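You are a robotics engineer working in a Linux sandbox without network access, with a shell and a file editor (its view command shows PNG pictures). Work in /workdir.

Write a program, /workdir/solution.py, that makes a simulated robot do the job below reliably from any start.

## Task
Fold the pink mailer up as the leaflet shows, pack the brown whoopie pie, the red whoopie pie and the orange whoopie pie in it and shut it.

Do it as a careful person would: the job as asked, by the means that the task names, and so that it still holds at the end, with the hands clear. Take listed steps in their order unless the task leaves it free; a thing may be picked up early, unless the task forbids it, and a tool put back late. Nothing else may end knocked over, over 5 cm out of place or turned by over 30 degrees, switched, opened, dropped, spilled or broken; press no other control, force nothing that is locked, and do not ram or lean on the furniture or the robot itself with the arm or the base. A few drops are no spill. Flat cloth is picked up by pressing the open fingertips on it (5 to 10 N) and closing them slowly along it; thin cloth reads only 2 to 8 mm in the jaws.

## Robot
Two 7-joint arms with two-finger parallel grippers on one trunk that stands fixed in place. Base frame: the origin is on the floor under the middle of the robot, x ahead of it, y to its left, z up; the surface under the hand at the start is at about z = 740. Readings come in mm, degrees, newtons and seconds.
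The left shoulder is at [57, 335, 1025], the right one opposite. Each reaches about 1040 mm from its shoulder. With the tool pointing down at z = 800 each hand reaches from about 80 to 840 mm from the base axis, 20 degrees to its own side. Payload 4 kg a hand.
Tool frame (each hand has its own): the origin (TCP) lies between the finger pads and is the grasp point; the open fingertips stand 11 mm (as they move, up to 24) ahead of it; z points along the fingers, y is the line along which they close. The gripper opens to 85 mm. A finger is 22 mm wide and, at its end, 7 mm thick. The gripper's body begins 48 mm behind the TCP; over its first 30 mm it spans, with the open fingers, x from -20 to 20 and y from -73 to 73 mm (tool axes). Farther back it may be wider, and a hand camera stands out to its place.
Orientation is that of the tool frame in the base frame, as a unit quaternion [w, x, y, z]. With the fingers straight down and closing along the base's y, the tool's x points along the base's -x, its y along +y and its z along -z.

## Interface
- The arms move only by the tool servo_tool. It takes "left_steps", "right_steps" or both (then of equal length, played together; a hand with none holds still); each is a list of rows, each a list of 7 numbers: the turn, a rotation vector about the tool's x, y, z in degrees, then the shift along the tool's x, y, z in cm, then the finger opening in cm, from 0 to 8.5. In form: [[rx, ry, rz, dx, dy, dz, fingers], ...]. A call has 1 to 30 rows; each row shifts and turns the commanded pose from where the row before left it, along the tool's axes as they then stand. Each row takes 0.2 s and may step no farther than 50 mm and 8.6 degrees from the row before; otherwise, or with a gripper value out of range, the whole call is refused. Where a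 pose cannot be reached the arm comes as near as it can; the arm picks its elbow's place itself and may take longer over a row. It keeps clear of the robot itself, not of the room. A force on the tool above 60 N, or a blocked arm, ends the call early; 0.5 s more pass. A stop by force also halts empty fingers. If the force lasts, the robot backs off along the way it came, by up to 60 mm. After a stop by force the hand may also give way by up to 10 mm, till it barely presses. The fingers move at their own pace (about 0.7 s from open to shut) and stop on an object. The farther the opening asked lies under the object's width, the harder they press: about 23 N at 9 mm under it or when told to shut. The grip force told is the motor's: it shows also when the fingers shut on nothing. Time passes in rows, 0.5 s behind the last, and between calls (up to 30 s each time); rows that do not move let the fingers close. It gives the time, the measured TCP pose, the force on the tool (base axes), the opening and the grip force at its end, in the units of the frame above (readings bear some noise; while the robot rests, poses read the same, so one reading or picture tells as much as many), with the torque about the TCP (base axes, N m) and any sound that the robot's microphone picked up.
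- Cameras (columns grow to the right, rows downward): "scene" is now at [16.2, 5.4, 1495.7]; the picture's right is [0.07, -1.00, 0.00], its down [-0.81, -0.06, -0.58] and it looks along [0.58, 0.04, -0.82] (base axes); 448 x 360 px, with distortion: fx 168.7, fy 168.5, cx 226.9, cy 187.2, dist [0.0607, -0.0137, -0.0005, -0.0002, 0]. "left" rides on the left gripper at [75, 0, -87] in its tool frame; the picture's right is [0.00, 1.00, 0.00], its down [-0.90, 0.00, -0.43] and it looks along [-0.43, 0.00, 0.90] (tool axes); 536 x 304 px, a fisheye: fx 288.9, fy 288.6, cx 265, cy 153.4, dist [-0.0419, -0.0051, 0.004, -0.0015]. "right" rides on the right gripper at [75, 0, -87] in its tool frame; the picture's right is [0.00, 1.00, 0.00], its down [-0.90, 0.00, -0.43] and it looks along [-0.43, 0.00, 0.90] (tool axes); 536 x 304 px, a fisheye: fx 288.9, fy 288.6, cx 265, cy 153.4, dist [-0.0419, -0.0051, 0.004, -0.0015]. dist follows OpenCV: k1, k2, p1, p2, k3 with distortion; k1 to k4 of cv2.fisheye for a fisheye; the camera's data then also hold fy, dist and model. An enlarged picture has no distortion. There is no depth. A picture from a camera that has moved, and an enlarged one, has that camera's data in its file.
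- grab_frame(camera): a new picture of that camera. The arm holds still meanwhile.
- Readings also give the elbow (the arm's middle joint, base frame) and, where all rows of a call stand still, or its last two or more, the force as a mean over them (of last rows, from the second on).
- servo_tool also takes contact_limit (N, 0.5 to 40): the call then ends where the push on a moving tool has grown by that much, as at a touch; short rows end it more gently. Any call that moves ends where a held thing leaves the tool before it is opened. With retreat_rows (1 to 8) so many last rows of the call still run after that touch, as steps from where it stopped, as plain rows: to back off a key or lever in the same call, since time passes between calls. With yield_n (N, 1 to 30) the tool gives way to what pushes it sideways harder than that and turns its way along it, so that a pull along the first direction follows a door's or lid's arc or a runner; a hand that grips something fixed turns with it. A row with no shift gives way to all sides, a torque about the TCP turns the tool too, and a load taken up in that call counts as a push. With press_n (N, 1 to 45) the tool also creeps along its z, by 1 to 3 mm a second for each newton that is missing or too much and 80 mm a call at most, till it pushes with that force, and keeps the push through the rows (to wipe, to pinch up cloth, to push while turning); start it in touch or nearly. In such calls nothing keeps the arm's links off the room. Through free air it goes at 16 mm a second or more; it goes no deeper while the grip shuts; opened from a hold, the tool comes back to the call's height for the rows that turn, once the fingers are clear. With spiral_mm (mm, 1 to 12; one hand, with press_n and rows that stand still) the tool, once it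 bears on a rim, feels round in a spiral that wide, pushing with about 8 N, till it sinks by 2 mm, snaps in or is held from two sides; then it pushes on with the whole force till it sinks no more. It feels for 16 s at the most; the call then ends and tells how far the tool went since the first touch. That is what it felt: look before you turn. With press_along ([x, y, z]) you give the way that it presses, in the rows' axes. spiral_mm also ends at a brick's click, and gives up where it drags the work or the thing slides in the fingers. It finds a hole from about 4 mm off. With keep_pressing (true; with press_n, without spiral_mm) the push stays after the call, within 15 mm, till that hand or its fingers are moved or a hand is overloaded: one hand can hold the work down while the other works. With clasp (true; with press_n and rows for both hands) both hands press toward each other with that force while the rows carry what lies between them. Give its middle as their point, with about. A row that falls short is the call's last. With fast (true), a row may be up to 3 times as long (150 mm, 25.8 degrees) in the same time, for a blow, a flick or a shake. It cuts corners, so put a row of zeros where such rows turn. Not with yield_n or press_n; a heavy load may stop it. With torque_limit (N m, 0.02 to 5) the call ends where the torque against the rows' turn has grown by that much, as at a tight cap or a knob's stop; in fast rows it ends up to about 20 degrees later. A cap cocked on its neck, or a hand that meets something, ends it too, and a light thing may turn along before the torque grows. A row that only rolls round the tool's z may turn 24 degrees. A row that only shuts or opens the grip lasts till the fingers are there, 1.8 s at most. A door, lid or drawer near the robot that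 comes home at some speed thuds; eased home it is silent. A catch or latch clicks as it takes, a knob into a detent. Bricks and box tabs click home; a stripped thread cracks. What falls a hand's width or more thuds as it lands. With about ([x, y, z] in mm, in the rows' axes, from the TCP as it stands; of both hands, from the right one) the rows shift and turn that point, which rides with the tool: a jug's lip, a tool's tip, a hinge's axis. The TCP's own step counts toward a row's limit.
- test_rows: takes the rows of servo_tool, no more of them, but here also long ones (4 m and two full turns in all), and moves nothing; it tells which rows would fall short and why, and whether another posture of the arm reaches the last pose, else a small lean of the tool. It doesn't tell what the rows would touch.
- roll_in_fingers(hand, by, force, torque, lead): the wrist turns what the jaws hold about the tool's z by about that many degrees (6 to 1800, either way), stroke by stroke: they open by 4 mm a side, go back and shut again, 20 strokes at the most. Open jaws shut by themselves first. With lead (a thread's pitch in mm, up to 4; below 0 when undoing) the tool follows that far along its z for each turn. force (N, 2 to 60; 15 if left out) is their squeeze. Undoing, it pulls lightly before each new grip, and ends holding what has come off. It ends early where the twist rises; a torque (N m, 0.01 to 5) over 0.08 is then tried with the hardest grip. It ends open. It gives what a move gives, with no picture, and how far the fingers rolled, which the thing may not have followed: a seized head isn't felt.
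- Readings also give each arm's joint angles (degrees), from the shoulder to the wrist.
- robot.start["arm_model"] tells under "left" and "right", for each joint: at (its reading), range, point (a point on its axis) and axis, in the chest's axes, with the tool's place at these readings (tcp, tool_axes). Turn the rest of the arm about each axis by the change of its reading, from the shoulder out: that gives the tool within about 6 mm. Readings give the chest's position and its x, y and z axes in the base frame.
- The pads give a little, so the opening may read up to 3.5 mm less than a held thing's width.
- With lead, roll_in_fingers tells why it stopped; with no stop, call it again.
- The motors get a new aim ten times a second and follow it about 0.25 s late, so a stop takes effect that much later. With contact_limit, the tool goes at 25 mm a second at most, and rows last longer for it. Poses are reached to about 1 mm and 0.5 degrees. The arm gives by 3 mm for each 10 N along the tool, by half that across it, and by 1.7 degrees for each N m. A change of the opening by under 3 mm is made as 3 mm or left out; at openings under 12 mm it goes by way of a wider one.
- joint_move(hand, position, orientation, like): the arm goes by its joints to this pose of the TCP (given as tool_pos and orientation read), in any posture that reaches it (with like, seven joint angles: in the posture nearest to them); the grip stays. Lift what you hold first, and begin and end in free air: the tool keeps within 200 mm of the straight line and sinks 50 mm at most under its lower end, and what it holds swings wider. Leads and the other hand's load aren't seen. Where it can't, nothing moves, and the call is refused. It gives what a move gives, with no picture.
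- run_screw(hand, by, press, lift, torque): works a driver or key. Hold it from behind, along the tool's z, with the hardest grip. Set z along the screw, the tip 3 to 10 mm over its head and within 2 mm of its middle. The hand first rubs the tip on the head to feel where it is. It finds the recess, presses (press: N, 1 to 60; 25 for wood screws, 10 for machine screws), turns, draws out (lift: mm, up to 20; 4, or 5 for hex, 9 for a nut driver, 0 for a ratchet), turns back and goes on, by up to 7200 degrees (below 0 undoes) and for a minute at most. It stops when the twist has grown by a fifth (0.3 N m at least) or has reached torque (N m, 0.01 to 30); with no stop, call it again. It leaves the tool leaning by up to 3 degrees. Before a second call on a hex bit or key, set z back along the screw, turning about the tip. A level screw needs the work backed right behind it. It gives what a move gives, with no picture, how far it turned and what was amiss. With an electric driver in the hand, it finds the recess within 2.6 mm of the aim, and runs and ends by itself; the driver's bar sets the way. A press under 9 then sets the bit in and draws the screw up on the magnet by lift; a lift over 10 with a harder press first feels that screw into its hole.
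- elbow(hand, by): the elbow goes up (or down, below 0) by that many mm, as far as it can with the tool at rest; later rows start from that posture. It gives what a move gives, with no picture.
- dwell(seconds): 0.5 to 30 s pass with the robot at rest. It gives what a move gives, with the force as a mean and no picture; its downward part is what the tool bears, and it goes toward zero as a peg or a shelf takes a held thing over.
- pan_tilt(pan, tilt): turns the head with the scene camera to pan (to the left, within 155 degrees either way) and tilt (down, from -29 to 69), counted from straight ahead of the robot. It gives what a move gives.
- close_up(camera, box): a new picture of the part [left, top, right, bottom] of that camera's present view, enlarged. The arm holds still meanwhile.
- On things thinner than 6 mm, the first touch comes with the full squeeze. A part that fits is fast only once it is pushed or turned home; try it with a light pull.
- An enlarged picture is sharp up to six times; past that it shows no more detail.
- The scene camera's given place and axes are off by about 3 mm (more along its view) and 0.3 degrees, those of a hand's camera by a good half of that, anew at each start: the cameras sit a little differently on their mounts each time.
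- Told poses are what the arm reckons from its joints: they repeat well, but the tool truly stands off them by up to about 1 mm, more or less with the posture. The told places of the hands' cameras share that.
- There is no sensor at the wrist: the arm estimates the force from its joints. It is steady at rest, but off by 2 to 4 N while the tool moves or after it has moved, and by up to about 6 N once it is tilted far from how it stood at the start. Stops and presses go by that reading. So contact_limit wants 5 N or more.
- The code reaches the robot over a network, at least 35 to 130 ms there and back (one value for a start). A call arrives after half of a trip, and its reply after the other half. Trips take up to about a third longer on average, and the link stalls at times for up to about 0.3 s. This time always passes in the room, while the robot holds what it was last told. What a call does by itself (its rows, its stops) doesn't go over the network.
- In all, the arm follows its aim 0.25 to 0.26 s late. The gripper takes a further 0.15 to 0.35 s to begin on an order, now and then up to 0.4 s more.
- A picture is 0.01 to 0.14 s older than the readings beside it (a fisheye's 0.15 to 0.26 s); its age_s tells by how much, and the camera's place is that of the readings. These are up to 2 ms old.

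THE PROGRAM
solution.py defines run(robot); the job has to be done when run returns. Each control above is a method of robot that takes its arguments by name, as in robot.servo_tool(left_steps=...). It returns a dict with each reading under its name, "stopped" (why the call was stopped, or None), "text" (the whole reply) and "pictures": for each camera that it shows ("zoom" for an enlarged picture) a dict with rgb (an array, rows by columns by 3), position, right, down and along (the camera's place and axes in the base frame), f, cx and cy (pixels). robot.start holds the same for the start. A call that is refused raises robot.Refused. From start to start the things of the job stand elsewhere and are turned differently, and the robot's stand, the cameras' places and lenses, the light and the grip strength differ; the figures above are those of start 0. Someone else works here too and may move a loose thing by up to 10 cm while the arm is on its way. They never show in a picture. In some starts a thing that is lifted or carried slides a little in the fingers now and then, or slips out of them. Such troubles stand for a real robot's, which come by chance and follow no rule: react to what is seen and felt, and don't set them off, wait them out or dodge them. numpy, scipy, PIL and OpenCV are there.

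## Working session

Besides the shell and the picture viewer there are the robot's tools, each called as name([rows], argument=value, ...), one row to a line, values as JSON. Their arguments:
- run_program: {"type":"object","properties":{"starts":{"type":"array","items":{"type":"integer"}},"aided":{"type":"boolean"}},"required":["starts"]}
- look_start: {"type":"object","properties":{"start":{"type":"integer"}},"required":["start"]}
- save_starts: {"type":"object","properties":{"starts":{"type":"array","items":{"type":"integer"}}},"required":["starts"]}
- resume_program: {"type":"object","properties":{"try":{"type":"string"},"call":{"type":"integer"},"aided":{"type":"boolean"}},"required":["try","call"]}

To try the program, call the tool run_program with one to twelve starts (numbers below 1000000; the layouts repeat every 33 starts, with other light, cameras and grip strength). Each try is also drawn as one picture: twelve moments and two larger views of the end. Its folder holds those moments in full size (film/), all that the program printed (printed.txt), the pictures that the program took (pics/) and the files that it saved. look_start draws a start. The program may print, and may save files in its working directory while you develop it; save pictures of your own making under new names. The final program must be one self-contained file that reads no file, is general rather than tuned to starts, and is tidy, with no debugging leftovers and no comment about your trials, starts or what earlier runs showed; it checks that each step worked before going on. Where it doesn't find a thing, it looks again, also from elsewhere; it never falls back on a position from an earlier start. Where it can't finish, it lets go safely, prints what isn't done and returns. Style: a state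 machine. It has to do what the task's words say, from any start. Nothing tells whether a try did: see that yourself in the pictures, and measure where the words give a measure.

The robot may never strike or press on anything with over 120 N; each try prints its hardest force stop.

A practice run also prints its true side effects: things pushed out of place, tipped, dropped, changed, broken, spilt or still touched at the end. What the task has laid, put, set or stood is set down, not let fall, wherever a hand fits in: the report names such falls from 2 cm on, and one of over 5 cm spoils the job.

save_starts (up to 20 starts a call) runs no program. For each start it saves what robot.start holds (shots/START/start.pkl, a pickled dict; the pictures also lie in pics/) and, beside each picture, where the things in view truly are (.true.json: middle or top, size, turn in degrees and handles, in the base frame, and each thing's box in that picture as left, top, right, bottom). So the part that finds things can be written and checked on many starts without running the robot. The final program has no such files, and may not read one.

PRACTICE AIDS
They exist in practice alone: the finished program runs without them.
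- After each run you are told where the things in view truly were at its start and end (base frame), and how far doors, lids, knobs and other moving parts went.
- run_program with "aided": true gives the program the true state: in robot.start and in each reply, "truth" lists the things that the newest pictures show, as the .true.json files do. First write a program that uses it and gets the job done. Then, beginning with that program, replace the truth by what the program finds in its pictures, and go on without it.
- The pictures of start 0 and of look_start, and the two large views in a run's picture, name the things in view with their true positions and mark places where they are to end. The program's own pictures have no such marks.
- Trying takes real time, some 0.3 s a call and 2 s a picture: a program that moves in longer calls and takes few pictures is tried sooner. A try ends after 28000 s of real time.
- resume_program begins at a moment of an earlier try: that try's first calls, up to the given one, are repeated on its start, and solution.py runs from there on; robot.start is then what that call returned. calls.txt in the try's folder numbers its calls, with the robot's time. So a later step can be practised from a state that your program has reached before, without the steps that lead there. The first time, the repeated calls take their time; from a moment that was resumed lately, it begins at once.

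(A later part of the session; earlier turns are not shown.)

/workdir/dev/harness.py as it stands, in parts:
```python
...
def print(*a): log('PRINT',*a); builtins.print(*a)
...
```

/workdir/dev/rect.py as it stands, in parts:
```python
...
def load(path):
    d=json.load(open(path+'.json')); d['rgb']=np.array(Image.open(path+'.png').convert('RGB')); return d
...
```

run_program(starts=[17,0,5,28], aided=true)

```text
start 17: the program ran to its end; ended at 157 s after 94 calls; force stops 0; side effects: pie box is still touched; picture: runs/059_start17/film.png
truly, at the start (base frame, mm): pink mailer middle [457.0, -144.0, 741.0], turned -88.0 degrees; brown whoopie pie middle [658.0, 90.0, 766.0], turned 121.0 degrees; pink mailer inside top [461.0, -144.0, 743.0], turned -88.0 degrees; red whoopie pie middle [599.0, 150.0, 766.0], turned 135.0 degrees; orange whoopie pie middle [540.0, 209.0, 766.0], turned 149.0 degrees; berry cream round middle [670.0, 328.0, 750.0], turned 90.0 degrees; pink mailer right outer wall middle [461.0, -277.0, 741.0], turned to -0.0 degrees (shut 90.0, open 0.0); pink mailer right back ear middle [539.0, -265.0, 741.0], turned to 0.0 degrees (shut 90.0, open 0.0); pink mailer right wall top middle [461.0, -309.0, 741.0], turned to -0.0 degrees (shut 90.0, open 0.0); serving board middle [599.0, 150.0, 745.0], turned 135.0 degrees; vanilla cream round middle [671.0, 412.0, 750.0], turned 90.0 degrees; pink mailer back wall middle [538.0, -142.0, 741.0], turned to -0.0 degrees (shut 90.0, open 0.0); pink mailer right inner wall middle [462.0, -341.0, 741.0], turned to -0.0 degrees (shut 90.0, open 0.0); pink mailer right front ear middle [381.0, -269.0, 741.0], turned to -0.0 degrees (shut 90.0, open 0.0); pink mailer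 right lid wing middle [620.0, -253.0, 741.0], turned to 0.0 degrees (shut 90.0, open 0.0); pink mailer front wall middle [377.0, -147.0, 741.0], turned to 0.0 degrees (shut 90.0, open 0.0)
truly, at the end (base frame, mm): pink mailer middle [393.0, -290.0, 741.0], turned -90.0 degrees; brown whoopie pie middle [658.0, 90.0, 766.0], turned 121.0 degrees; pink mailer inside top [397.0, -290.0, 743.0], turned -90.0 degrees; red whoopie pie middle [599.0, 150.0, 766.0], turned 135.0 degrees; orange whoopie pie middle [540.0, 209.0, 766.0], turned 149.0 degrees; pink mailer right outer wall middle [393.0, -423.0, 741.0], turned to 0.1 degrees (shut 90.0, open 0.0); pink mailer right back ear middle [458.0, -407.0, 770.0], turned to -40.3 degrees (shut 90.0, open 0.0); pink mailer right wall top middle [393.0, -455.0, 742.0], turned to 0.0 degrees (shut 90.0, open 0.0); pink mailer right lid wing middle [459.0, -403.0, 847.0], turned to 0.0 degrees (shut 90.0, open 0.0); pink mailer front wall middle [313.0, -290.0, 741.0], turned to -1.4 degrees (shut 90.0, open 0.0); pink mailer right inner wall middle [393.0, -486.0, 742.0], turned to 0.0 degrees (shut 90.0, open 0.0); pink mailer back wall middle [443.0, -290.0, 771.0], turned to 92.2 degrees (shut 90.0, open 0.0); pink mailer right front ear middle [314.0, -412.0, 741.0], turned to 0.0 degrees (shut 90.0, open 0.0); pink mailer lid middle [459.0, -290.0, 846.0], turned to -21.9 degrees (shut 90.0, open 0.0); pink mailer left front ear middle [314.0, -168.0, 741.0], turned to 0.0 degrees (shut 90.0, open 0.0); pink mailer tuck flap middle [484.0, -290.0, 918.0], turned to 1.2 degrees (shut 90.0, open 0.0)
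truly, parts that move: pink mailer right outer wall turns from 90 (shut) to 0 (open) degrees: -0 at the start, -0 to 0.1 on the way, 0.1 at the end; pink mailer right back ear turns from 90 (shut) to 0 (open) degrees: 0 at the start, -72 to 0 on the way, -40.3 at the end; pink mailer right wall top turns from 90 (shut) to 0 (open) degrees: -0 at the start, -0 to 0.1 on the way, 0 at the end; pink mailer back wall turns from 90 (shut) to 0 (open) degrees: -0 at the start, -0.4 to 159 on the way, 92.2 at the end; pink mailer right inner wall turns from 90 (shut) to 0 (open) degrees: -0 at the start, -0 to -0 on the way, 0 at the end; pink mailer right front ear turns from 90 (shut) to 0 (open) degrees: -0 at the start, -0 to -0 on the way, 0 at the end; pink mailer right lid wing turns from 90 (shut) to 0 (open) degrees: 0 at the start, 0 to 0 on the way, 0 at the end; pink mailer front wall turns from 90 (shut) to 0 (open) degrees: 0 at the start, -2.5 to 0 on the way, -1.4 at the end

start 0: the program ran to its end; ended at 523 s after 283 calls; force stops 0; side effects: none; picture: runs/059_start0/film.png
truly, at the start (base frame, mm): pink mailer middle [477.0, -134.0, 741.0], turned -120.0 degrees; brown whoopie pie middle [563.0, 235.0, 766.0], turned -23.0 degrees; pink mailer inside top [480.0, -136.0, 743.0], turned -120.0 degrees; red whoopie pie middle [646.0, 220.0, 766.0], turned -10.0 degrees; orange whoopie pie middle [729.0, 206.0, 766.0], turned 4.0 degrees; berry cream round middle [630.0, 334.0, 750.0], turned 74.0 degrees; serving board middle [646.0, 220.0, 745.0], turned -10.0 degrees; pink mailer right outer wall middle [411.0, -249.0, 741.0], turned to -0.0 degrees (shut 90.0, open 0.0); pink mailer right front ear middle [347.0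, -201.0, 741.0], turned to -0.0 degrees (shut 90.0, open 0.0); pink mailer right wall top middle [395.0, -277.0, 741.0], turned to -0.0 degrees (shut 90.0, open 0.0); pink mailer front wall middle [407.0, -94.0, 741.0], turned to 0.0 degrees (shut 90.0, open 0.0); vanilla cream round middle [710.0, 311.0, 750.0], turned 74.0 degrees; pink mailer right back ear middle [485.0, -280.0, 741.0], turned to 0.0 degrees (shut 90.0, open 0.0); vanilla cream round middle [654.0, 414.0, 750.0], turned 74.0 degrees; pink mailer right inner wall middle [379.0, -305.0, 741.0], turned to -0.0 degrees (shut 90.0, open 0.0); pink mailer back wall middle [547.0, -174.0, 741.0], turned to -0.0 degrees (shut 90.0, open 0.0)
truly, at the end (base frame, mm): pink mailer middle [509.0, -175.0, 741.0], turned -92.0 degrees; brown whoopie pie middle [531.0, -118.0, 759.0], turned -26.0 degrees; pink mailer inside top [513.0, -175.0, 743.0], turned -92.0 degrees; red whoopie pie middle [646.0, 220.0, 766.0], turned -10.0 degrees; orange whoopie pie middle [729.0, 206.0, 766.0], turned 4.0 degrees; pink mailer lid middle [580.0, -178.0, 846.0], turned to -21.0 degrees (shut 90.0, open 0.0); pink mailer front wall middle [457.0, -173.0, 770.0], turned to 89.3 degrees (shut 90.0, open 0.0); pink mailer back wall middle [561.0, -177.0, 771.0], turned to 89.2 degrees (shut 90.0, open 0.0); pink mailer right wall top middle [504.0, -275.0, 800.0], turned to 89.0 degrees (shut 90.0, open 0.0); pink mailer left wall top middle [513.0, -75.0, 800.0], turned to 85.1 degrees (shut 90.0, open 0.0); pink mailer tuck flap middle [607.0, -179.0, 916.0], turned to 0.9 degrees (shut 90.0, open 0.0); pink mailer right inner wall middle [505.0, -271.0, 771.0], turned to 90.2 degrees (shut 90.0, open 0.0); pink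 mailer left inner wall middle [513.0, -78.0, 772.0], turned to 94.1 degrees (shut 90.0, open 0.0); pink mailer right outer wall middle [504.0, -278.0, 771.0], turned to 89.5 degrees (shut 90.0, open 0.0); pink mailer left outer wall middle [513.0, -71.0, 771.0], turned to 89.5 degrees (shut 90.0, open 0.0); pink mailer right lid wing middle [575.0, -291.0, 846.0], turned to 1.0 degrees (shut 90.0, open 0.0)
truly, parts that move: pink mailer right outer wall turns from 90 (shut) to 0 (open) degrees: -0 at the start, -0 to 90.4 on the way, 89.5 at the end; pink mailer right front ear turns from 90 (shut) to 0 (open) degrees: -0 at the start, -68.3 to 148.1 on the way, 89.4 at the end; pink mailer right wall top turns from 90 (shut) to 0 (open) degrees: -0 at the start, -3.9 to 99.3 on the way, 89 at the end; pink mailer front wall turns from 90 (shut) to 0 (open) degrees: 0 at the start, -2.5 to 157.9 on the way, 89.3 at the end; pink mailer right back ear turns from 90 (shut) to 0 (open) degrees: 0 at the start, -72.8 to 146.8 on the way, 89.4 at the end; pink mailer right inner wall turns from 90 (shut) to 0 (open) degrees: -0 at the start, -3.4 to 109.8 on the way, 90.2 at the end; pink mailer back wall turns from 90 (shut) to 0 (open) degrees: -0 at the start, -0.2 to 159.3 on the way, 89.2 at the end; pink mailer right lid wing turns from 90 (shut) to 0 (open) degrees: 0 at the start, 0 to 1.5 on the way, 1 at the end

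start 5: the program ran to its end; ended at 493 s after 250 calls; force stops 0; side effects: pie box is still touched; picture: runs/059_start5/film.png
truly, at the start (base frame, mm): pink mailer middle [632.0, -125.0, 742.0], turned 175.0 degrees; brown whoopie pie middle [662.0, 218.0, 766.0], turned -132.0 degrees; pink mailer inside top [631.0, -129.0, 743.0], turned 175.0 degrees; red whoopie pie middle [622.0, 145.0, 766.0], turned -118.0 degrees; orange whoopie pie middle [581.0, 71.0, 766.0], turned -104.0 degrees; serving board middle [622.0, 145.0, 745.0], turned -118.0 degrees; pink mailer right inner wall middle [436.0, -108.0, 742.0], turned to -0.0 degrees (shut 90.0, open 0.0); pink mailer right wall top middle [467.0, -111.0, 742.0], turned to -0.0 degrees (shut 90.0, open 0.0); pink mailer right outer wall middle [500.0, -114.0, 742.0], turned to -0.0 degrees (shut 90.0, open 0.0); pink mailer right front ear middle [516.0, -36.0, 742.0], turned to -0.0 degrees (shut 90.0, open 0.0); pink mailer right back ear middle [503.0, -193.0, 742.0], turned to -0.0 degrees (shut 90.0, open 0.0); pink mailer right lid wing middle [506.0, -274.0, 742.0], turned to 0.0 degrees (shut 90.0, open 0.0); pink mailer front wall middle [638.0, -45.0, 742.0], turned to -0.0 degrees (shut 90.0, open 0.0); pink mailer back wall middle [625.0, -205.0, 742.0], turned to -0.0 degrees (shut 90.0, open 0.0); pink mailer lid middle [618.0, -284.0, 742.0], turned to -0.0 degrees (shut 90.0, open 0.0); berry cream round middle [771.0, 378.0, 750.0], turned 90.0 degrees
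truly, at the end (base frame, mm): pink mailer middle [533.0, -318.0, 741.0], turned -91.0 degrees; brown whoopie pie middle [662.0, 218.0, 766.0], turned -132.0 degrees; pink mailer inside top [537.0, -318.0, 743.0], turned -91.0 degrees; red whoopie pie middle [622.0, 145.0, 766.0], turned -118.0 degrees; orange whoopie pie middle [581.0, 71.0, 766.0], turned -104.0 degrees; pink mailer back wall middle [585.0, -319.0, 771.0], turned to 88.6 degrees (shut 90.0, open 0.0); pink mailer front wall middle [481.0, -317.0, 770.0], turned to 88.8 degrees (shut 90.0, open 0.0); pink mailer left inner wall middle [535.0, -221.0, 772.0], turned to 96.6 degrees (shut 90.0, open 0.0); pink mailer left outer wall middle [535.0, -214.0, 771.0], turned to 89.5 degrees (shut 90.0, open 0.0); pink mailer left wall top middle [535.0, -218.0, 800.0], turned to 82.6 degrees (shut 90.0, open 0.0); pink mailer left front ear middle [505.0, -217.0, 770.0], turned to 89.4 degrees (shut 90.0, open 0.0); pink mailer right inner wall middle [531.0, -458.0, 822.0], turned to 2.1 degrees (shut 90.0, open 0.0); pink mailer right wall top middle [531.0, -458.0, 790.0], turned to 35.8 degrees (shut 90.0, open 0.0); pink mailer lid middle [605.0, -319.0, 846.0], turned to -20.6 degrees (shut 90.0, open 0.0); pink mailer right outer wall middle [531.0, -439.0, 764.0], turned to 51.3 degrees (shut 90.0, open 0.0); pink mailer left lid wing middle [606.0, -206.0, 846.0], turned to 1.3 degrees (shut 90.0, open 0.0)
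truly, parts that move: pink mailer right inner wall turns from 90 (shut) to 0 (open) degrees: -0 at the start, -1.9 to 12.7 on the way, 2.1 at the end; pink mailer right wall top turns from 90 (shut) to 0 (open) degrees: -0 at the start, -1.4 to 64.9 on the way, 35.8 at the end; pink mailer right outer wall turns from 90 (shut) to 0 (open) degrees: -0 at the start, -0.1 to 90.4 on the way, 51.3 at the end; pink mailer right front ear turns from 90 (shut) to 0 (open) degrees: -0 at the start, -68 to 149.8 on the way, 89.4 at the end; pink mailer right back ear turns from 90 (shut) to 0 (open) degrees: -0 at the start, -72.8 to 146.3 on the way, 90 at the end; pink mailer right lid wing turns from 90 (shut) to 0 (open) degrees: 0 at the start, 0 to 1.7 on the way, 1.2 at the end; pink mailer front wall turns from 90 (shut) to 0 (open) degrees: -0 at the start, -2.7 to 157.8 on the way, 88.8 at the end; pink mailer back wall turns from 90 (shut) to 0 (open) degrees: -0 at the start, -0.4 to 159.3 on the way, 88.6 at the end

start 28: the program ran to its end; ended at 557 s after 288 calls; force stops 0; side effects: none; picture: runs/059_start28/film.png
truly, at the start (base frame, mm): pink mailer middle [617.0, -139.0, 741.0], turned -121.0 degrees; brown whoopie pie middle [752.0, 138.0, 766.0], turned 93.0 degrees; pink mailer inside top [620.0, -141.0, 743.0], turned -121.0 degrees; red whoopie pie middle [728.0, 219.0, 766.0], turned 107.0 degrees; orange whoopie pie middle [704.0, 299.0, 766.0], turned 121.0 degrees; pink mailer front wall middle [548.0, -98.0, 741.0], turned to 0.0 degrees (shut 90.0, open 0.0); pink mailer right front ear middle [486.0, -203.0, 741.0], turned to -0.0 degrees (shut 90.0, open 0.0); pink mailer right outer wall middle [549.0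, -252.0, 741.0], turned to -0.0 degrees (shut 90.0, open 0.0); pink mailer right wall top middle [532.0, -280.0, 741.0], turned to -0.0 degrees (shut 90.0, open 0.0); pink mailer back wall middle [686.0, -180.0, 741.0], turned to -0.0 degrees (shut 90.0, open 0.0); pink mailer left front ear middle [612.0, 7.0, 741.0], turned to -0.0 degrees (shut 90.0, open 0.0); pink mailer right inner wall middle [516.0, -307.0, 741.0], turned to -0.0 degrees (shut 90.0, open 0.0); pink mailer right back ear middle [622.0, -284.0, 741.0], turned to 0.0 degrees (shut 90.0, open 0.0); serving board middle [728.0, 219.0, 745.0], turned 107.0 degrees; pink mailer left outer wall middle [685.0, -25.0, 741.0], turned to -0.0 degrees (shut 90.0, open 0.0); pink mailer left wall top middle [701.0, 3.0, 741.0], turned to -0.0 degrees (shut 90.0, open 0.0)
truly, at the end (base frame, mm): pink mailer middle [600.0, -176.0, 741.0], turned -93.0 degrees; brown whoopie pie middle [624.0, -119.0, 759.0], turned 92.0 degrees; pink mailer inside top [604.0, -177.0, 743.0], turned -93.0 degrees; red whoopie pie middle [728.0, 219.0, 766.0], turned 107.0 degrees; orange whoopie pie middle [704.0, 299.0, 766.0], turned 121.0 degrees; pink mailer lid middle [671.0, -180.0, 846.0], turned to -21.4 degrees (shut 90.0, open 0.0); pink mailer front wall middle [548.0, -174.0, 770.0], turned to 89.3 degrees (shut 90.0, open 0.0); pink mailer back wall middle [651.0, -179.0, 771.0], turned to 89.3 degrees (shut 90.0, open 0.0); pink mailer left wall top middle [605.0, -76.0, 800.0], turned to 81.4 degrees (shut 90.0, open 0.0); pink mailer right wall top middle [594.0, -276.0, 800.0], turned to 85.9 degrees (shut 90.0, open 0.0); pink mailer tuck flap middle [699.0, -182.0, 916.0], turned to 0.9 degrees (shut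 90.0, open 0.0); pink mailer left inner wall middle [605.0, -80.0, 772.0], turned to 97.9 degrees (shut 90.0, open 0.0); pink mailer right inner wall middle [595.0, -273.0, 772.0], turned to 93.4 degrees (shut 90.0, open 0.0); pink mailer left outer wall middle [605.0, -73.0, 771.0], turned to 89.6 degrees (shut 90.0, open 0.0); pink mailer right outer wall middle [594.0, -280.0, 771.0], turned to 89.5 degrees (shut 90.0, open 0.0); pink mailer left lid wing middle [677.0, -67.0, 846.0], turned to 0.3 degrees (shut 90.0, open 0.0)
truly, parts that move: pink mailer front wall turns from 90 (shut) to 0 (open) degrees: 0 at the start, -2.5 to 156 on the way, 89.3 at the end; pink mailer right front ear turns from 90 (shut) to 0 (open) degrees: -0 at the start, -62.1 to 148.9 on the way, 89.4 at the end; pink mailer right outer wall turns from 90 (shut) to 0 (open) degrees: -0 at the start, -0 to 90.4 on the way, 89.5 at the end; pink mailer right wall top turns from 90 (shut) to 0 (open) degrees: -0 at the start, -3.1 to 99.4 on the way, 85.9 at the end; pink mailer back wall turns from 90 (shut) to 0 (open) degrees: -0 at the start, -0.5 to 159 on the way, 89.3 at the end; pink mailer left front ear turns from 90 (shut) to 0 (open) degrees: -0 at the start, -62.1 to 145.5 on the way, 89.4 at the end; pink mailer right inner wall turns from 90 (shut) to 0 (open) degrees: -0 at the start, -3.6 to 100.7 on the way, 93.4 at the end; pink mailer right back ear turns from 90 (shut) to 0 (open) degrees: 0 at the start, -72 to 147.4 on the way, 89.4 at the end
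```

```bash
cd /workdir && for s in 17 0 5 28; do echo "=== $s"; cat runs/059_start$s/log.txt; done
```

```text
=== 17
0 t0 == survey
   12 t24 calibrate 456 -145 -88.4 mv 0 err -0.6 -0.8 -0.1 
13 t24 == lay_at_edge
   18 t29 look 456 -145 -88.4 mv 0 err -0.7 -1.0 -0.1 
   25 t44 slide_blank [] 
   28 t44 look 432 -290 -90.5 mv 3 err -0.6 -0.8 0.1 
   33 t47 look 432 -290 -90.5 mv 0 err -0.5 -0.9 0.1 
   40 t57 slide_blank [] 
   43 t57 look 397 -291 -90.0 mv 1 err -0.4 -0.6 0.0 
43 t57 == calibrate_all
   58 t93 calibrate 398 -290 -90.4 mv 0 err 0.7 -0.1 -0.4 
58 t93 == raise_back_wall
   61 t93 look 398 -290 -90.4 mv 0 err 0.5 -0.3 -0.4 
   73 t114 look 394 -290 -90.5 mv 4 err 1.1 -0.3 -0.5 back 15/14 lid 10/10
   86 t149 look 393 -291 -90.4 mv 1 err 0.1 -0.8 -0.4 back 92/? lid -22/? Lbe -42/? Rbe -41/-40
86 t149 == raise_front_wall
   93 t156 look 393 -291 -90.5 mv 0 err -0.1 -0.6 -0.5 
   call 94 servo_tool ["left hand out of reach, approached as far as the arm can: row 2 (row 2: the arm would meet the robot's body; short by 5.0 mm and 0.0 degrees)"]
Traceback (most recent call last):
  File "solution.py", line 1634, in run
    try: getattr(J,name)()
         ~~~~~~~~~~~~~~~^^
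  File "solution.py", line 1409, in raise_front_wall
    self.fold_front_wall(156)
    ~~~~~~~~~~~~~~~~~~~~^^^^^
  File "solution.py", line 1012, in fold_front_wall
    self.arms.move({LEFT: [self.pose(LEFT, (45, y, z), low) for y, z in ((-145, 30), (-122, -20), (-109, -20))]})
    ~~~~~~~~~~~~~~^^^^^^^^^^^^^^^^^^^^^^^^^^^^^^^^^^^^^^^^^^^^^^^^^^^^^^^^^^^^^^^^^^^^^^^^^^^^^^^^^^^^^^^^^^^^^^^
  File "solution.py", line 741, in move
    raise Trouble("a pose is out of reach")
<run_path>.Trouble: a pose is out of reach

=== 0
0 t0 == survey
   12 t24 calibrate 477 -135 -119.7 mv 0 err 0.1 -0.7 0.1 
13 t24 == lay_at_edge
   18 t29 look 477 -135 -119.8 mv 0 err -0.1 -0.6 0.1 
   25 t43 slide_blank [] 
   28 t43 look 436 -171 -91.2 mv 7 err 0.3 -0.7 -0.0 
   33 t46 look 436 -171 -91.2 mv 0 err 0.3 -0.6 -0.0 
   40 t57 slide_blank [] 
   43 t57 look 399 -171 -90.1 mv 2 err 0.3 -0.7 -0.1 
43 t57 == calibrate_all
   58 t90 calibrate 399 -171 -90.2 mv 0 err 0.5 -0.8 -0.2 
58 t90 == raise_back_wall
   61 t90 look 399 -171 -90.2 mv 0 err 0.3 -0.8 -0.2 
   73 t109 look 398 -170 -90.4 mv 2 err 0.7 -0.3 -0.4 back 15/14 lid 10/10
   86 t144 look 396 -170 -90.3 mv 2 err -0.6 -0.6 -0.3 back 92/? lid -20/? Lbe -42/? Rbe -43/-41
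86 t144 == raise_front_wall
   93 t151 look 397 -169 -90.3 mv 0 err -0.3 -0.4 -0.3 
   105 t176 look 400 -170 -91.3 mv 6 err 0.2 -0.6 -0.2 front 93/94 Lfe -37/-38 Rfe -37/-38
105 t176 == move_to_bench
   112 t186 look 504 -172 -91.6 mv 1 err 1.2 -0.8 -0.4 
112 t186 == fold_ears
   122 t205 look 505 -173 -91.7 mv 1 err 1.1 -0.8 -0.5 
   129 t225 look 506 -174 -91.4 mv 2 err 0.2 -0.6 -0.3 Rfe 87/87
   136 t243 look 507 -174 -91.3 mv 1 err 0.9 -0.9 -0.1 Rbe 86/86
   147 t266 look 506 -173 -91.1 mv 1 err -0.1 -0.4 0.1 
   154 t286 look 507 -173 -91.0 mv 1 err -0.2 -0.4 0.1 Lfe 83/88
   161 t305 look 508 -174 -91.2 mv 2 err 0.8 -0.7 -0.1 Lbe 84/86
161 t305 == close_left_side
   175 t325 look 508 -174 -91.3 mv 1 err 0.3 -0.7 -0.1 Lo 17/16 Lt 6/9 Li 10/8
   183 t351 look 509 -174 -91.0 mv 2 err 1.2 0.1 -0.4 Lo 49/51 Lt 20/38 Li 25/2
   call 195 servo_tool ['heard: click']
   199 t379 look 510 -174 -91.0 mv 1 err 0.6 -0.7 -0.4 Lo 88/90 Lt 85/85 Li 90/94
199 t379 == close_right_side
   210 t403 look 510 -175 -91.1 mv 1 err 0.6 -0.7 -0.5 Li 90/94
   224 t424 look 510 -176 -91.1 mv 1 err 1.5 -0.5 0.0 Li 90/94 Ro 15/15 Rt 8/9 Ri 9/8
   232 t450 look 510 -175 -92.5 mv 4 err 1.2 -1.1 -0.2 Li 90/94 Ro 50/? Rt 22/36 Ri 21/2
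   call 244 servo_tool ['heard: click']
   248 t480 look 510 -176 -92.6 mv 1 err 1.1 0.1 -0.3 Li 90/94 Ro 90/90 Rt 89/89 Ri 90/90
248 t480 == bring_near
   255 t490 look 510 -175 -92.6 mv 1 err 1.2 -0.1 -0.3 
   260 t494 look 510 -175 -92.6 mv 0 err 1.2 -0.3 -0.3 
260 t494 == pack
   265 home_in_on_pie brown [564.  235.7 784.9] err [1.  0.7 2.4]
   274 packed_pies {'brown': array([-30.9,  19.6])} truth [array([-29.1,  17.5,  19. ]), array([-401.,  118.,   26.]), array([-390.7,  201.5,   26. ])]
   278 packed_pies {'brown': array([-59.9,  18.3])} truth [array([-58.2,  18.2,  19. ]), array([-401.,  118.,   26.]), array([-390.7,  201.5,   26. ])]
   281 t522 look 510 -175 -92.5 mv 0 err 1.4 -0.4 -0.2 Li 90/94
Traceback (most recent call last):
  File "solution.py", line 1634, in run
    try: getattr(J,name)()
         ~~~~~~~~~~~~~~~^^
  File "solution.py", line 1510, in pack
    self.pack_pie(colour)
    ~~~~~~~~~~~~~^^^^^^^^
  File "solution.py", line 1488, in pack_pie
    sticker = self.spot_pie(colour)
  File "solution.py", line 1468, in spot_pie
    raise Trouble(f"the {colour} pie is not to be seen")
<run_path>.Trouble: the red pie is not to be seen

=== 5
0 t0 == survey
   12 t24 calibrate 633 -124 175.1 mv 0 err 0.8 0.5 -0.3 
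13 t24 == lay_at_edge
   18 t29 look 633 -124 175.1 mv 0 err 0.8 0.6 -0.3 
   25 t42 slide_blank [] 
   28 t42 look 623 -203 182.6 mv 2 err 1.3 0.2 -0.3 
   33 t48 look 623 -203 182.6 mv 0 err 1.1 -0.2 -0.3 
   41 t70 slide_blank [] 
   44 t70 look 537 -314 269.1 mv 7 err 0.2 0.9 -0.3 
   49 t74 look 537 -314 269.2 mv 0 err 0.3 1.0 -0.3 
   56 t85 slide_blank [] 
   59 t85 look 500 -313 -90.2 mv 3 err 0.3 0.5 -0.2 
59 t85 == calibrate_all
   74 t120 calibrate 498 -314 -90.1 mv 0 err -1.7 0.5 -0.1 
74 t120 == raise_back_wall
   77 t120 look 499 -314 -90.1 mv 0 err -1.5 0.4 -0.1 
   89 t141 look 496 -314 -89.5 mv 4 err -0.8 0.9 -0.0 back 16/16 lid 10/11
   102 t175 look 495 -314 -89.4 mv 2 err -1.1 0.4 0.1 back 91/? lid -19/? Lbe -41/? Rbe -42/-41
102 t175 == raise_front_wall
   109 t181 look 495 -313 -89.4 mv 0 err -1.2 0.6 -0.0 
   122 t208 look 499 -314 -90.4 mv 6 err -0.4 0.8 0.1 front 95/94 Lfe -37/-38 Rfe -37/-38
122 t208 == move_to_bench
   129 t216 look 528 -314 -90.7 mv 4 err -1.1 0.6 0.4 
129 t216 == fold_ears
   139 t238 look 530 -316 -91.0 mv 3 err -0.1 -0.2 0.1 
   146 t256 look 532 -316 -90.6 mv 3 err 0.7 0.8 -0.1 front 95/82 Rfe 85/88
   153 t276 look 532 -316 -90.5 mv 1 err 0.1 0.6 -0.0 front 94/82 Rbe 83/86
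   164 t299 look 530 -315 -90.2 mv 3 err -0.6 0.5 0.3 
   171 t320 look 531 -315 -90.1 mv 1 err -0.7 0.5 -0.1 Lfe 87/87
   178 t338 look 532 -316 -90.0 mv 1 err -0.1 1.2 -0.0 Lbe 84/85
178 t338 == close_left_side
   192 t359 look 533 -316 -90.1 mv 1 err -0.5 0.8 -0.1 Lo 14/15 Lt 9/9 Li 10/8
   200 t385 look 532 -316 -89.6 mv 1 err -0.7 0.7 -0.1 Lo 51/51 Lt 27/36 Li 12/2
   call 207 servo_tool ['heard: click']
   216 t414 look 534 -316 -90.0 mv 2 err 0.6 0.7 -0.5 Lo 91/90 Lt 85/82 Li 90/97
216 t414 == close_right_side
   227 t441 look 533 -317 -89.8 mv 2 err -0.0 -0.1 -0.3 Li 90/97
   241 t463 look 534 -318 -89.5 mv 1 err -0.5 0.5 0.5 Li 90/97 Ro 14/16 Rt 10/9 Ri 8/8
   249 t489 look 533 -317 -90.7 mv 4 err 0.1 0.6 0.4 Li 90/97 Ro 48/? Rt 20/36 Ri 25/2
   call 250 servo_tool ['right hand out of reach, approached as far as the arm can: row 12 (row 12: joint 6, 7 at its end (1 is at the shoulder); short by 2.0 mm and 3.0 degrees)']
t call last):
  File "solution.py", line 1634, in run
    try: getattr(J,name)()
         ~~~~~~~~~~~~~~~^^
  File "solution.py", line 1447, in close_right_side
    self.close_side(RIGHT)
    ~~~~~~~~~~~~~~~^^^^^^^
  File "solution.py", line 1436, in close_side
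    self.roll_side(hand)
    ~~~~~~~~~~~~~~^^^^^^
  File "solution.py", line 1126, in roll_side
    self.arms.travel(jaws((225, 55, 50, 0), (225, 50, 50, 48)))
    ~~~~~~~~~~~~~~~~^^^^^^^^^^^^^^^^^^^^^^^^^^^^^^^^^^^^^^^^^^^
  File "solution.py", line 757, in travel
    ended_early = self.move(ways, **options)
  File "solution.py", line 741, in move
    raise Trouble("a pose is out of reach")
<run_path>.Trouble: a pose is out of reach

=== 28
0 t0 == survey
   12 t26 calibrate 616 -138 -120.8 mv 0 err -0.8 0.9 -0.1 
13 t26 == lay_at_edge
   18 t32 look 616 -138 -120.8 mv 0 err -0.9 0.8 -0.1 
   25 t47 slide_blank [] 
   28 t47 look 581 -201 -91.6 mv 16 err -0.9 0.8 0.1 
   33 t50 look 581 -201 -91.6 mv 0 err -0.8 0.9 0.1 
   40 t62 slide_blank [] 
   43 t62 look 546 -214 -90.0 mv 1 err -0.5 -0.0 -0.0 
43 t62 == calibrate_all
   58 t99 calibrate 546 -213 -90.2 mv 0 err -0.1 1.2 -0.2 
58 t99 == raise_back_wall
   61 t99 look 546 -213 -90.2 mv 0 err -0.2 1.1 -0.2 
   73 t119 look 541 -213 -89.7 mv 6 err -0.9 2.1 -0.2 back 16/15 lid 11/11
   86 t153 look 540 -214 -89.7 mv 1 err -0.9 1.2 -0.2 back 91/? lid -20/? Lbe -41/? Rbe -41/-40
86 t153 == raise_front_wall
   93 t160 look 540 -213 -89.9 mv 1 err -1.1 1.9 -0.4 
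   106 t187 look 544 -214 -90.9 mv 7 err -0.6 1.4 0.3 front 93/93 Lfe -34/-34 Rfe -33/-34
106 t187 == move_to_bench
   113 t195 look 575 -215 -91.1 mv 3 err 0.2 1.4 0.1 
113 t195 == fold_ears
   123 t217 look 578 -217 -91.2 mv 4 err -0.1 1.2 -0.0 
   130 t238 look 579 -217 -91.0 mv 1 err -0.3 1.8 0.1 Rfe 84/88
   137 t257 look 579 -218 -91.0 mv 1 err 0.2 1.5 0.1 Rbe 84/87
   148 t280 look 578 -217 -90.8 mv 2 err 0.3 1.1 -0.2 
   155 t300 look 579 -217 -90.7 mv 1 err 0.0 1.2 -0.2 Lfe 87/85
   162 t319 look 580 -217 -90.8 mv 1 err -0.1 1.0 -0.3 Lbe 90/87
162 t319 == close_left_side
   176 t341 look 580 -217 -90.7 mv 1 err -0.7 1.1 -0.2 Lo 16/16 Lt 5/9 Li 12/8
   184 t368 look 581 -217 -90.1 mv 2 err -0.2 1.8 -0.1 Lo 51/51 Lt 19/35 Li 21/2
   call 196 servo_tool ['heard: click']
   200 t398 look 582 -217 -90.1 mv 1 err 0.5 1.4 -0.1 Lo 90/90 Lt 84/81 Li 90/98
200 t398 == close_right_side
   211 t423 look 582 -218 -90.3 mv 2 err 0.0 1.7 -0.3 Li 90/98
   225 t445 look 583 -219 -90.3 mv 1 err 1.0 0.9 -0.3 Li 90/98 Ro 15/16 Rt 10/9 Ri 7/8
   233 t472 look 582 -219 -92.4 mv 6 err 0.4 1.2 -0.1 Li 90/98 Ro 49/? Rt 20/37 Ri 25/2
   call 245 servo_tool ['heard: click']
   249 t503 look 583 -220 -92.5 mv 1 err 0.9 1.4 -0.3 Li 90/98 Ro 90/90 Rt 92/86 Ri 90/93
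249 t503 == bring_near
   256 t514 look 582 -219 -92.6 mv 1 err 1.2 1.2 -0.3 Rt 92/86
   260 t524 push_left [45] 
   265 t527 look 601 -175 -93.2 mv 18 err 0.7 1.0 -0.4 Rt 92/86
265 t527 == pack
   270 home_in_on_pie brown [750.  138.5 783. ] err [-2.   0.5  0.5]
   279 packed_pies {'brown': array([-29.3,  22.4])} truth [array([-27.3,  21.8,  19. ]), array([-400.5,  105. ,   26. ]), array([-479.1,   76.5,   26. ])]
   283 packed_pies {'brown': array([-59.4,  22.7])} truth [array([-57.2,  20.1,  19. ]), array([-400.5,  105. ,   26. ]), array([-479.1,   76.5,   26. ])]
   286 t556 look 600 -175 -93.1 mv 1 err -0.2 1.1 -0.3 Li 90/98 Rt 92/86
Traceback (most recent call last):
  File "solution.py", line 1634, in run
    try: getattr(J,name)()
         ~~~~~~~~~~~~~~~^^
  File "solution.py", line 1510, in pack
    self.pack_pie(colour)
    ~~~~~~~~~~~~~^^^^^^^^
  File "solution.py", line 1488, in pack_pie
    sticker = self.spot_pie(colour)
  File "solution.py", line 1468, in spot_pie
    raise Trouble(f"the {colour} pie is not to be seen")
<run_path>.Trouble: the red pie is not to be seen
```

View /workdir/runs/059_start0/film.png

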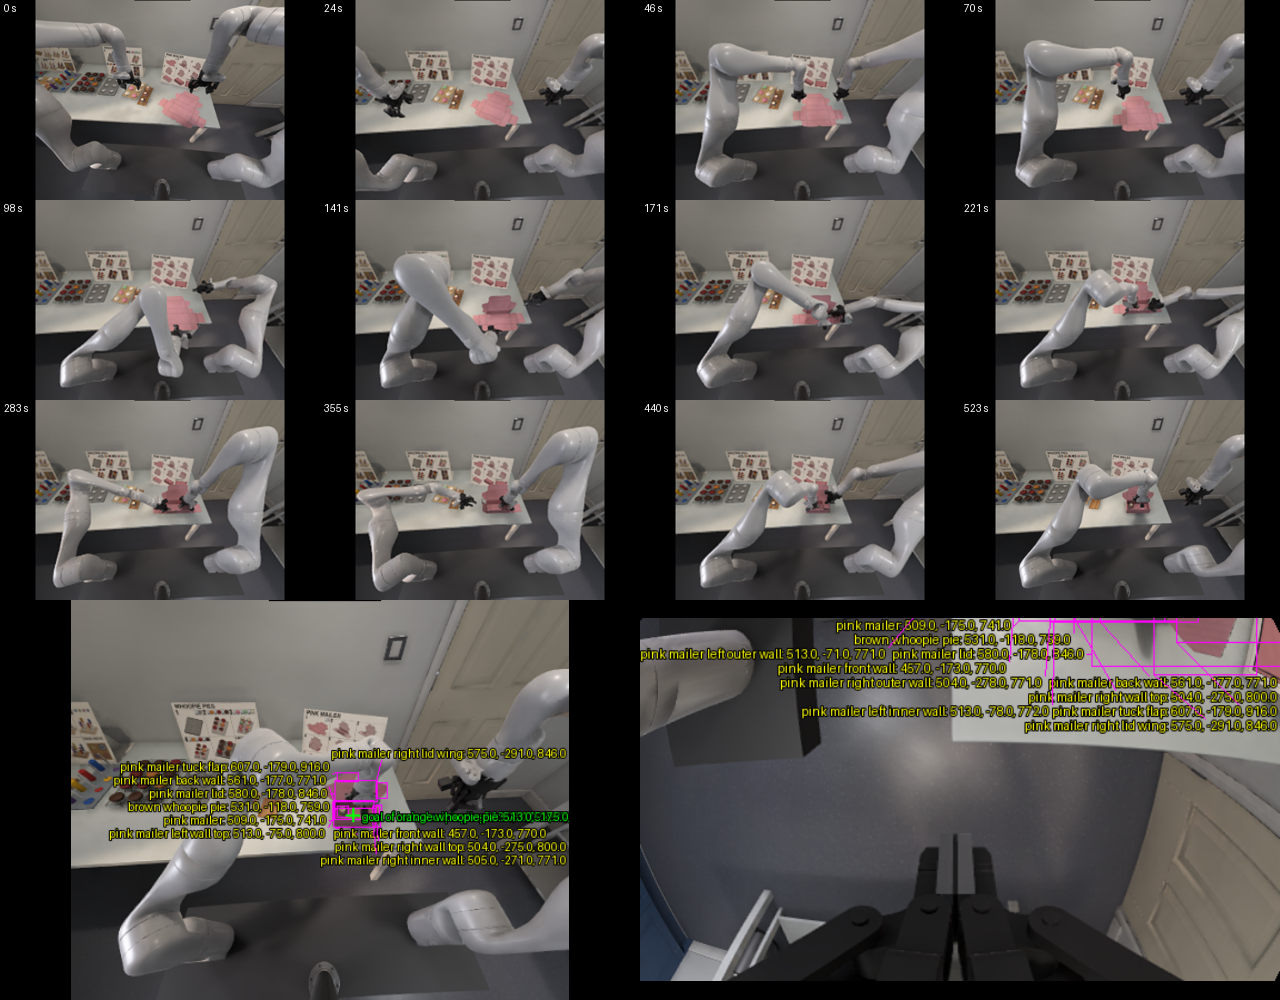

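```bash
cd /workdir
cat dev/vis.py; cat dev/fake.py; python3 - <<'E'
import pickle,numpy as np
np.set_printoptions(precision=3,suppress=True,linewidth=200)
s=pickle.load(open('/workdir/shots/0/start.pkl','rb'))
for h in ('left','right'):
    m=s['arm_model'][h]
    for k,v in m.items(): print(h,k,np.array(v))
E
tail -8 runs/059_start5/calls.txt | cut -c1-300
```

```text
import sys,pickle,json,time; sys.path.insert(0,'/workdir/dev')
import glob
src=''.join(open(f).read() for f in sorted(glob.glob('/workdir/src/[a-z]_*.py')))
exec(compile(src,'all.py','exec'))
from PIL import Image
np.set_printoptions(precision=2,suppress=True,linewidth=200)
def overlay(view,m,k=2,reach=2,panels=None):
    im=cv2.resize(view.picture['rgb'],None,fx=k,fy=k,interpolation=cv2.INTER_CUBIC)
    e=Edges(view,m,panels).measure(reach)
    for p,f in zip(e.pixel,e.found): cv2.circle(im,tuple(((p+.5)*k*8-4).round().astype(int)),11,(0,255,0) if f else (0,0,255),-1,cv2.LINE_AA,3)
    return im
def save(ims,cols,width=1500):
    h=max(i.shape[0] for i in ims); w=max(i.shape[1] for i in ims); M=np.zeros(((len(ims)+cols-1)//cols*h,cols*w,3),np.uint8)
    for k,i in enumerate(ims): M[k//cols*h:k//cols*h+i.shape[0],k%cols*w:k%cols*w+i.shape[1]]=i
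    if M.shape[1]>width: M=cv2.resize(M,None,fx=width/M.shape[1],fy=width/M.shape[1],interpolation=cv2.INTER_AREA)
    Image.fromarray(M).save('/workdir/view/a.png')
def shot(s):
    from geo import things
    return pickle.load(open(f'/workdir/shots/{s}/start.pkl','rb')),things(s)
def loadpic(path):
    d=json.load(open(path+'.json')); d={k:np.array(v) if isinstance(v,list) else v for k,v in d.items()}; d['rgb']=np.array(Image.open(path+'.png').convert('RGB')); return d
from vis import *
import clear
class Fake:
    class Refused(Exception): pass
    def __init__(s):
        s.start=pickle.load(open('/workdir/shots/17/start.pkl','rb')); s.r=dict(s.start); s.log=[]; s.tag=''; s.t=0; s.calls=0
        s.p={h:np.array(s.r[h+'_tool_pos']) for h in HANDS}; s.R={h:Rotation.from_quat(np.roll(s.r[h+'_orientation'],-1)).as_matrix() for h in HANDS}; s.w={h:85 for h in HANDS}
    def reply(s,stopped=None):
        r=dict(s.r,text='',stopped=stopped); s.calls+=1
        for h in HANDS: r[h+'_tool_pos']=s.p[h].copy(); r[h+'_orientation']=np.roll(Rotation.from_matrix(s.R[h]).as_quat(),1); r[h+'_width']=s.w[h]
        return r
    def servo_tool(s,**k):
        hs=[h for h in HANDS if h+'_steps' in k]; n=len(k[hs[0]+'_steps']); assert n<=30
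        if 'contact_limit' in k: n=max(1,n-2)
        for i in range(n):
            for h in hs:
                row=np.array(k[h+'_steps'][i]); assert np.linalg.norm(row[:3])<8.6 and np.linalg.norm(row[3:6])<5 and 0<=row[6]<=8.5,row
                s.p[h]=s.p[h]+s.R[h]@row[3:6]*10; s.R[h]=s.R[h]@rotation(row[:3]); s.w[h]=row[6]*10
            s.log.append((s.tag,{h:(s.p[h],s.R[h],s.w[h]) for h in HANDS})); s.t+=.2
        s.t+=.6
        return s.reply('touch' if 'contact_limit' in k else None)
    def dwell(s,seconds): s.t+=seconds; return s.reply()
def body(p,R,w,k=3): return np.concatenate([v[::k] for v in clear.hand(int(round(w/4)*4)).values()])@R.T+p
def script(W,f,x0,y0,x1,y1):
    def T(t): f.tag=t
    W.mailer=Mailer(x0,y0,-90,740); T('park')
    W.arms.travel({h:[W.pose(h,(SIDE[h]*150,0,150),(SIDE[h]*15,0),90)] for h in HANDS}); f.log=[]
    T('under'); W.get_under_lid(True); T('back'); W.fold_back_wall(156)
    T('front'); W.hold(RIGHT,(80,22,3),(45,-5),0,30,67); W.fold_front_wall(156)
    T('shove'); W.push_back(x1-x0); W.mailer=Mailer(x1,y0,-90,740)
    for h in (RIGHT,LEFT):
        T('brace '+OTHER[h]); W.brace(OTHER[h]); T('ears '+h); W.fold_ear(h,-1,155); W.fold_ear(h,1,155)
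    for h in (LEFT,RIGHT):
        if h==RIGHT: T('brace '+OTHER[h]); W.brace(OTHER[h])
        T('lift '+h); W.pick_up_side(h,5); W.stand_up_side(h); T('roll '+h); W.roll_side(h); W.lock_side(h)
    T('left'); W.arms.travel({LEFT:[W.lifted(LEFT,120),W.pose(LEFT,(-300,-50,150),(-10,-10))]}); W.push_left(y1-y0); W.mailer=Mailer(x1,y1,-90,740)
    for h in (LEFT,RIGHT):
        T('rim '+OTHER[h]); W.arms.travel({h:[W.lifted(h,30),W.beside(h)]}); W.hold_rim(OTHER[h]); T('wing '+h); W.fold_wing(h,110,18)
    T('flap'); W.bend_flap(111,0,118); T('lower'); W.lower_lid(108); T('tuck'); W.tuck_flap(44,61,0); T('press'); W.press_lid(19)
if __name__=='__main__':
    from scipy.spatial import cKDTree
    a=[float(v) for v in sys.argv[1:]]; f=Fake(); W=Work(f); script(W,f,*a); print('time',f.t,'calls',f.calls)
    tags=list(dict.fromkeys(t for t,_ in f.log))
    for t in tags:
        L=[s for u,s in f.log if u==t]; out=''
        for h in HANDS:
            d=[np.linalg.norm(s[h][0]-309.5*s[h][1][:,2]-W.arms.shoulder[h]) for s in L]; out+=' %s %3.0f..%3.0f%s'%(h[0],min(d),max(d),'!' if max(d)>730 or min(d)<250 else ' ')
        hd=min(cKDTree(body(*s[LEFT],6)).query(body(*s[RIGHT],6),distance_upper_bound=200)[0].min() for s in L[::2])
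        print('%-12s'%t,out,'hands %.0f'%hd)
left at [-27.95  29.19 -59.67  89.44  25.74  76.27 145.22]
left range [[-175.  175.]
 [-126.  126.]
 [-175.  175.]
 [   2.  145.]
 [-175.  175.]
 [-117.  117.]
 [-175.  175.]]
left point [[  60.   330.  -128.4]
 [  57.5  334.7    0. ]
 [ 145.1  388.5  183.7]
 [ 233.   431.5  370. ]
 [ 396.7  311.   323.1]
 [ 481.1  252.2  297.9]
 [ 481.1  252.2  130.5]]
left axis [[ 0.     0.    -1.   ]
 [-0.469  0.883  0.   ]
 [ 0.431  0.229  0.873]
 [ 0.429  0.799 -0.421]
 [ 0.798 -0.554 -0.238]
 [ 0.57   0.822  0.001]
 [ 0.     0.001 -1.   ]]
left slides [False False False False False False False]
left tcp [481.1 252.4 -11.6]
left tool_axes [[-1.    -0.    -0.   ]
 [-0.     1.     0.001]
 [ 0.     0.001 -1.   ]]
right at [-16.45  16.14 -49.92  88.06  12.4   81.52 145.81]
right range [[-175.  175.]
 [-126.  126.]
 [-175.  175.]
 [   2.  145.]
 [-175.  175.]
 [-117.  117.]
 [-175.  175.]]
right point [[  60.  -330.  -128.4]
 [  58.5 -335.2    0. ]
 [ 112.8 -357.8  202.1]
 [ 165.5 -369.1  405.5]
 [ 332.7 -248.   376.4]
 [ 419.3 -189.   360.9]
 [ 419.4 -188.7  193.4]]
right axis [[ 0.     0.     1.   ]
 [ 0.283  0.959  0.   ]
 [-0.267  0.079 -0.961]
 [-0.523  0.826  0.213]
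 [-0.818 -0.556  0.146]
 [-0.562  0.827  0.   ]
 [-0.001 -0.001  1.   ]]
right slides [False False False False False False False]
right tcp [ 419.5 -188.6   51.4]
right tool_axes [[-1.     0.    -0.001]
 [ 0.     1.     0.001]
 [ 0.001  0.001 -1.   ]]
243 473.9 s dwell
244 478.9 s servo_tool
245 485.5 s dwell
246 488.9 s servo_tool
247 489.0 s close_up
248 489.1 s grab_frame
249 489.3 s grab_frame
250 493.0 s servo_tool
```

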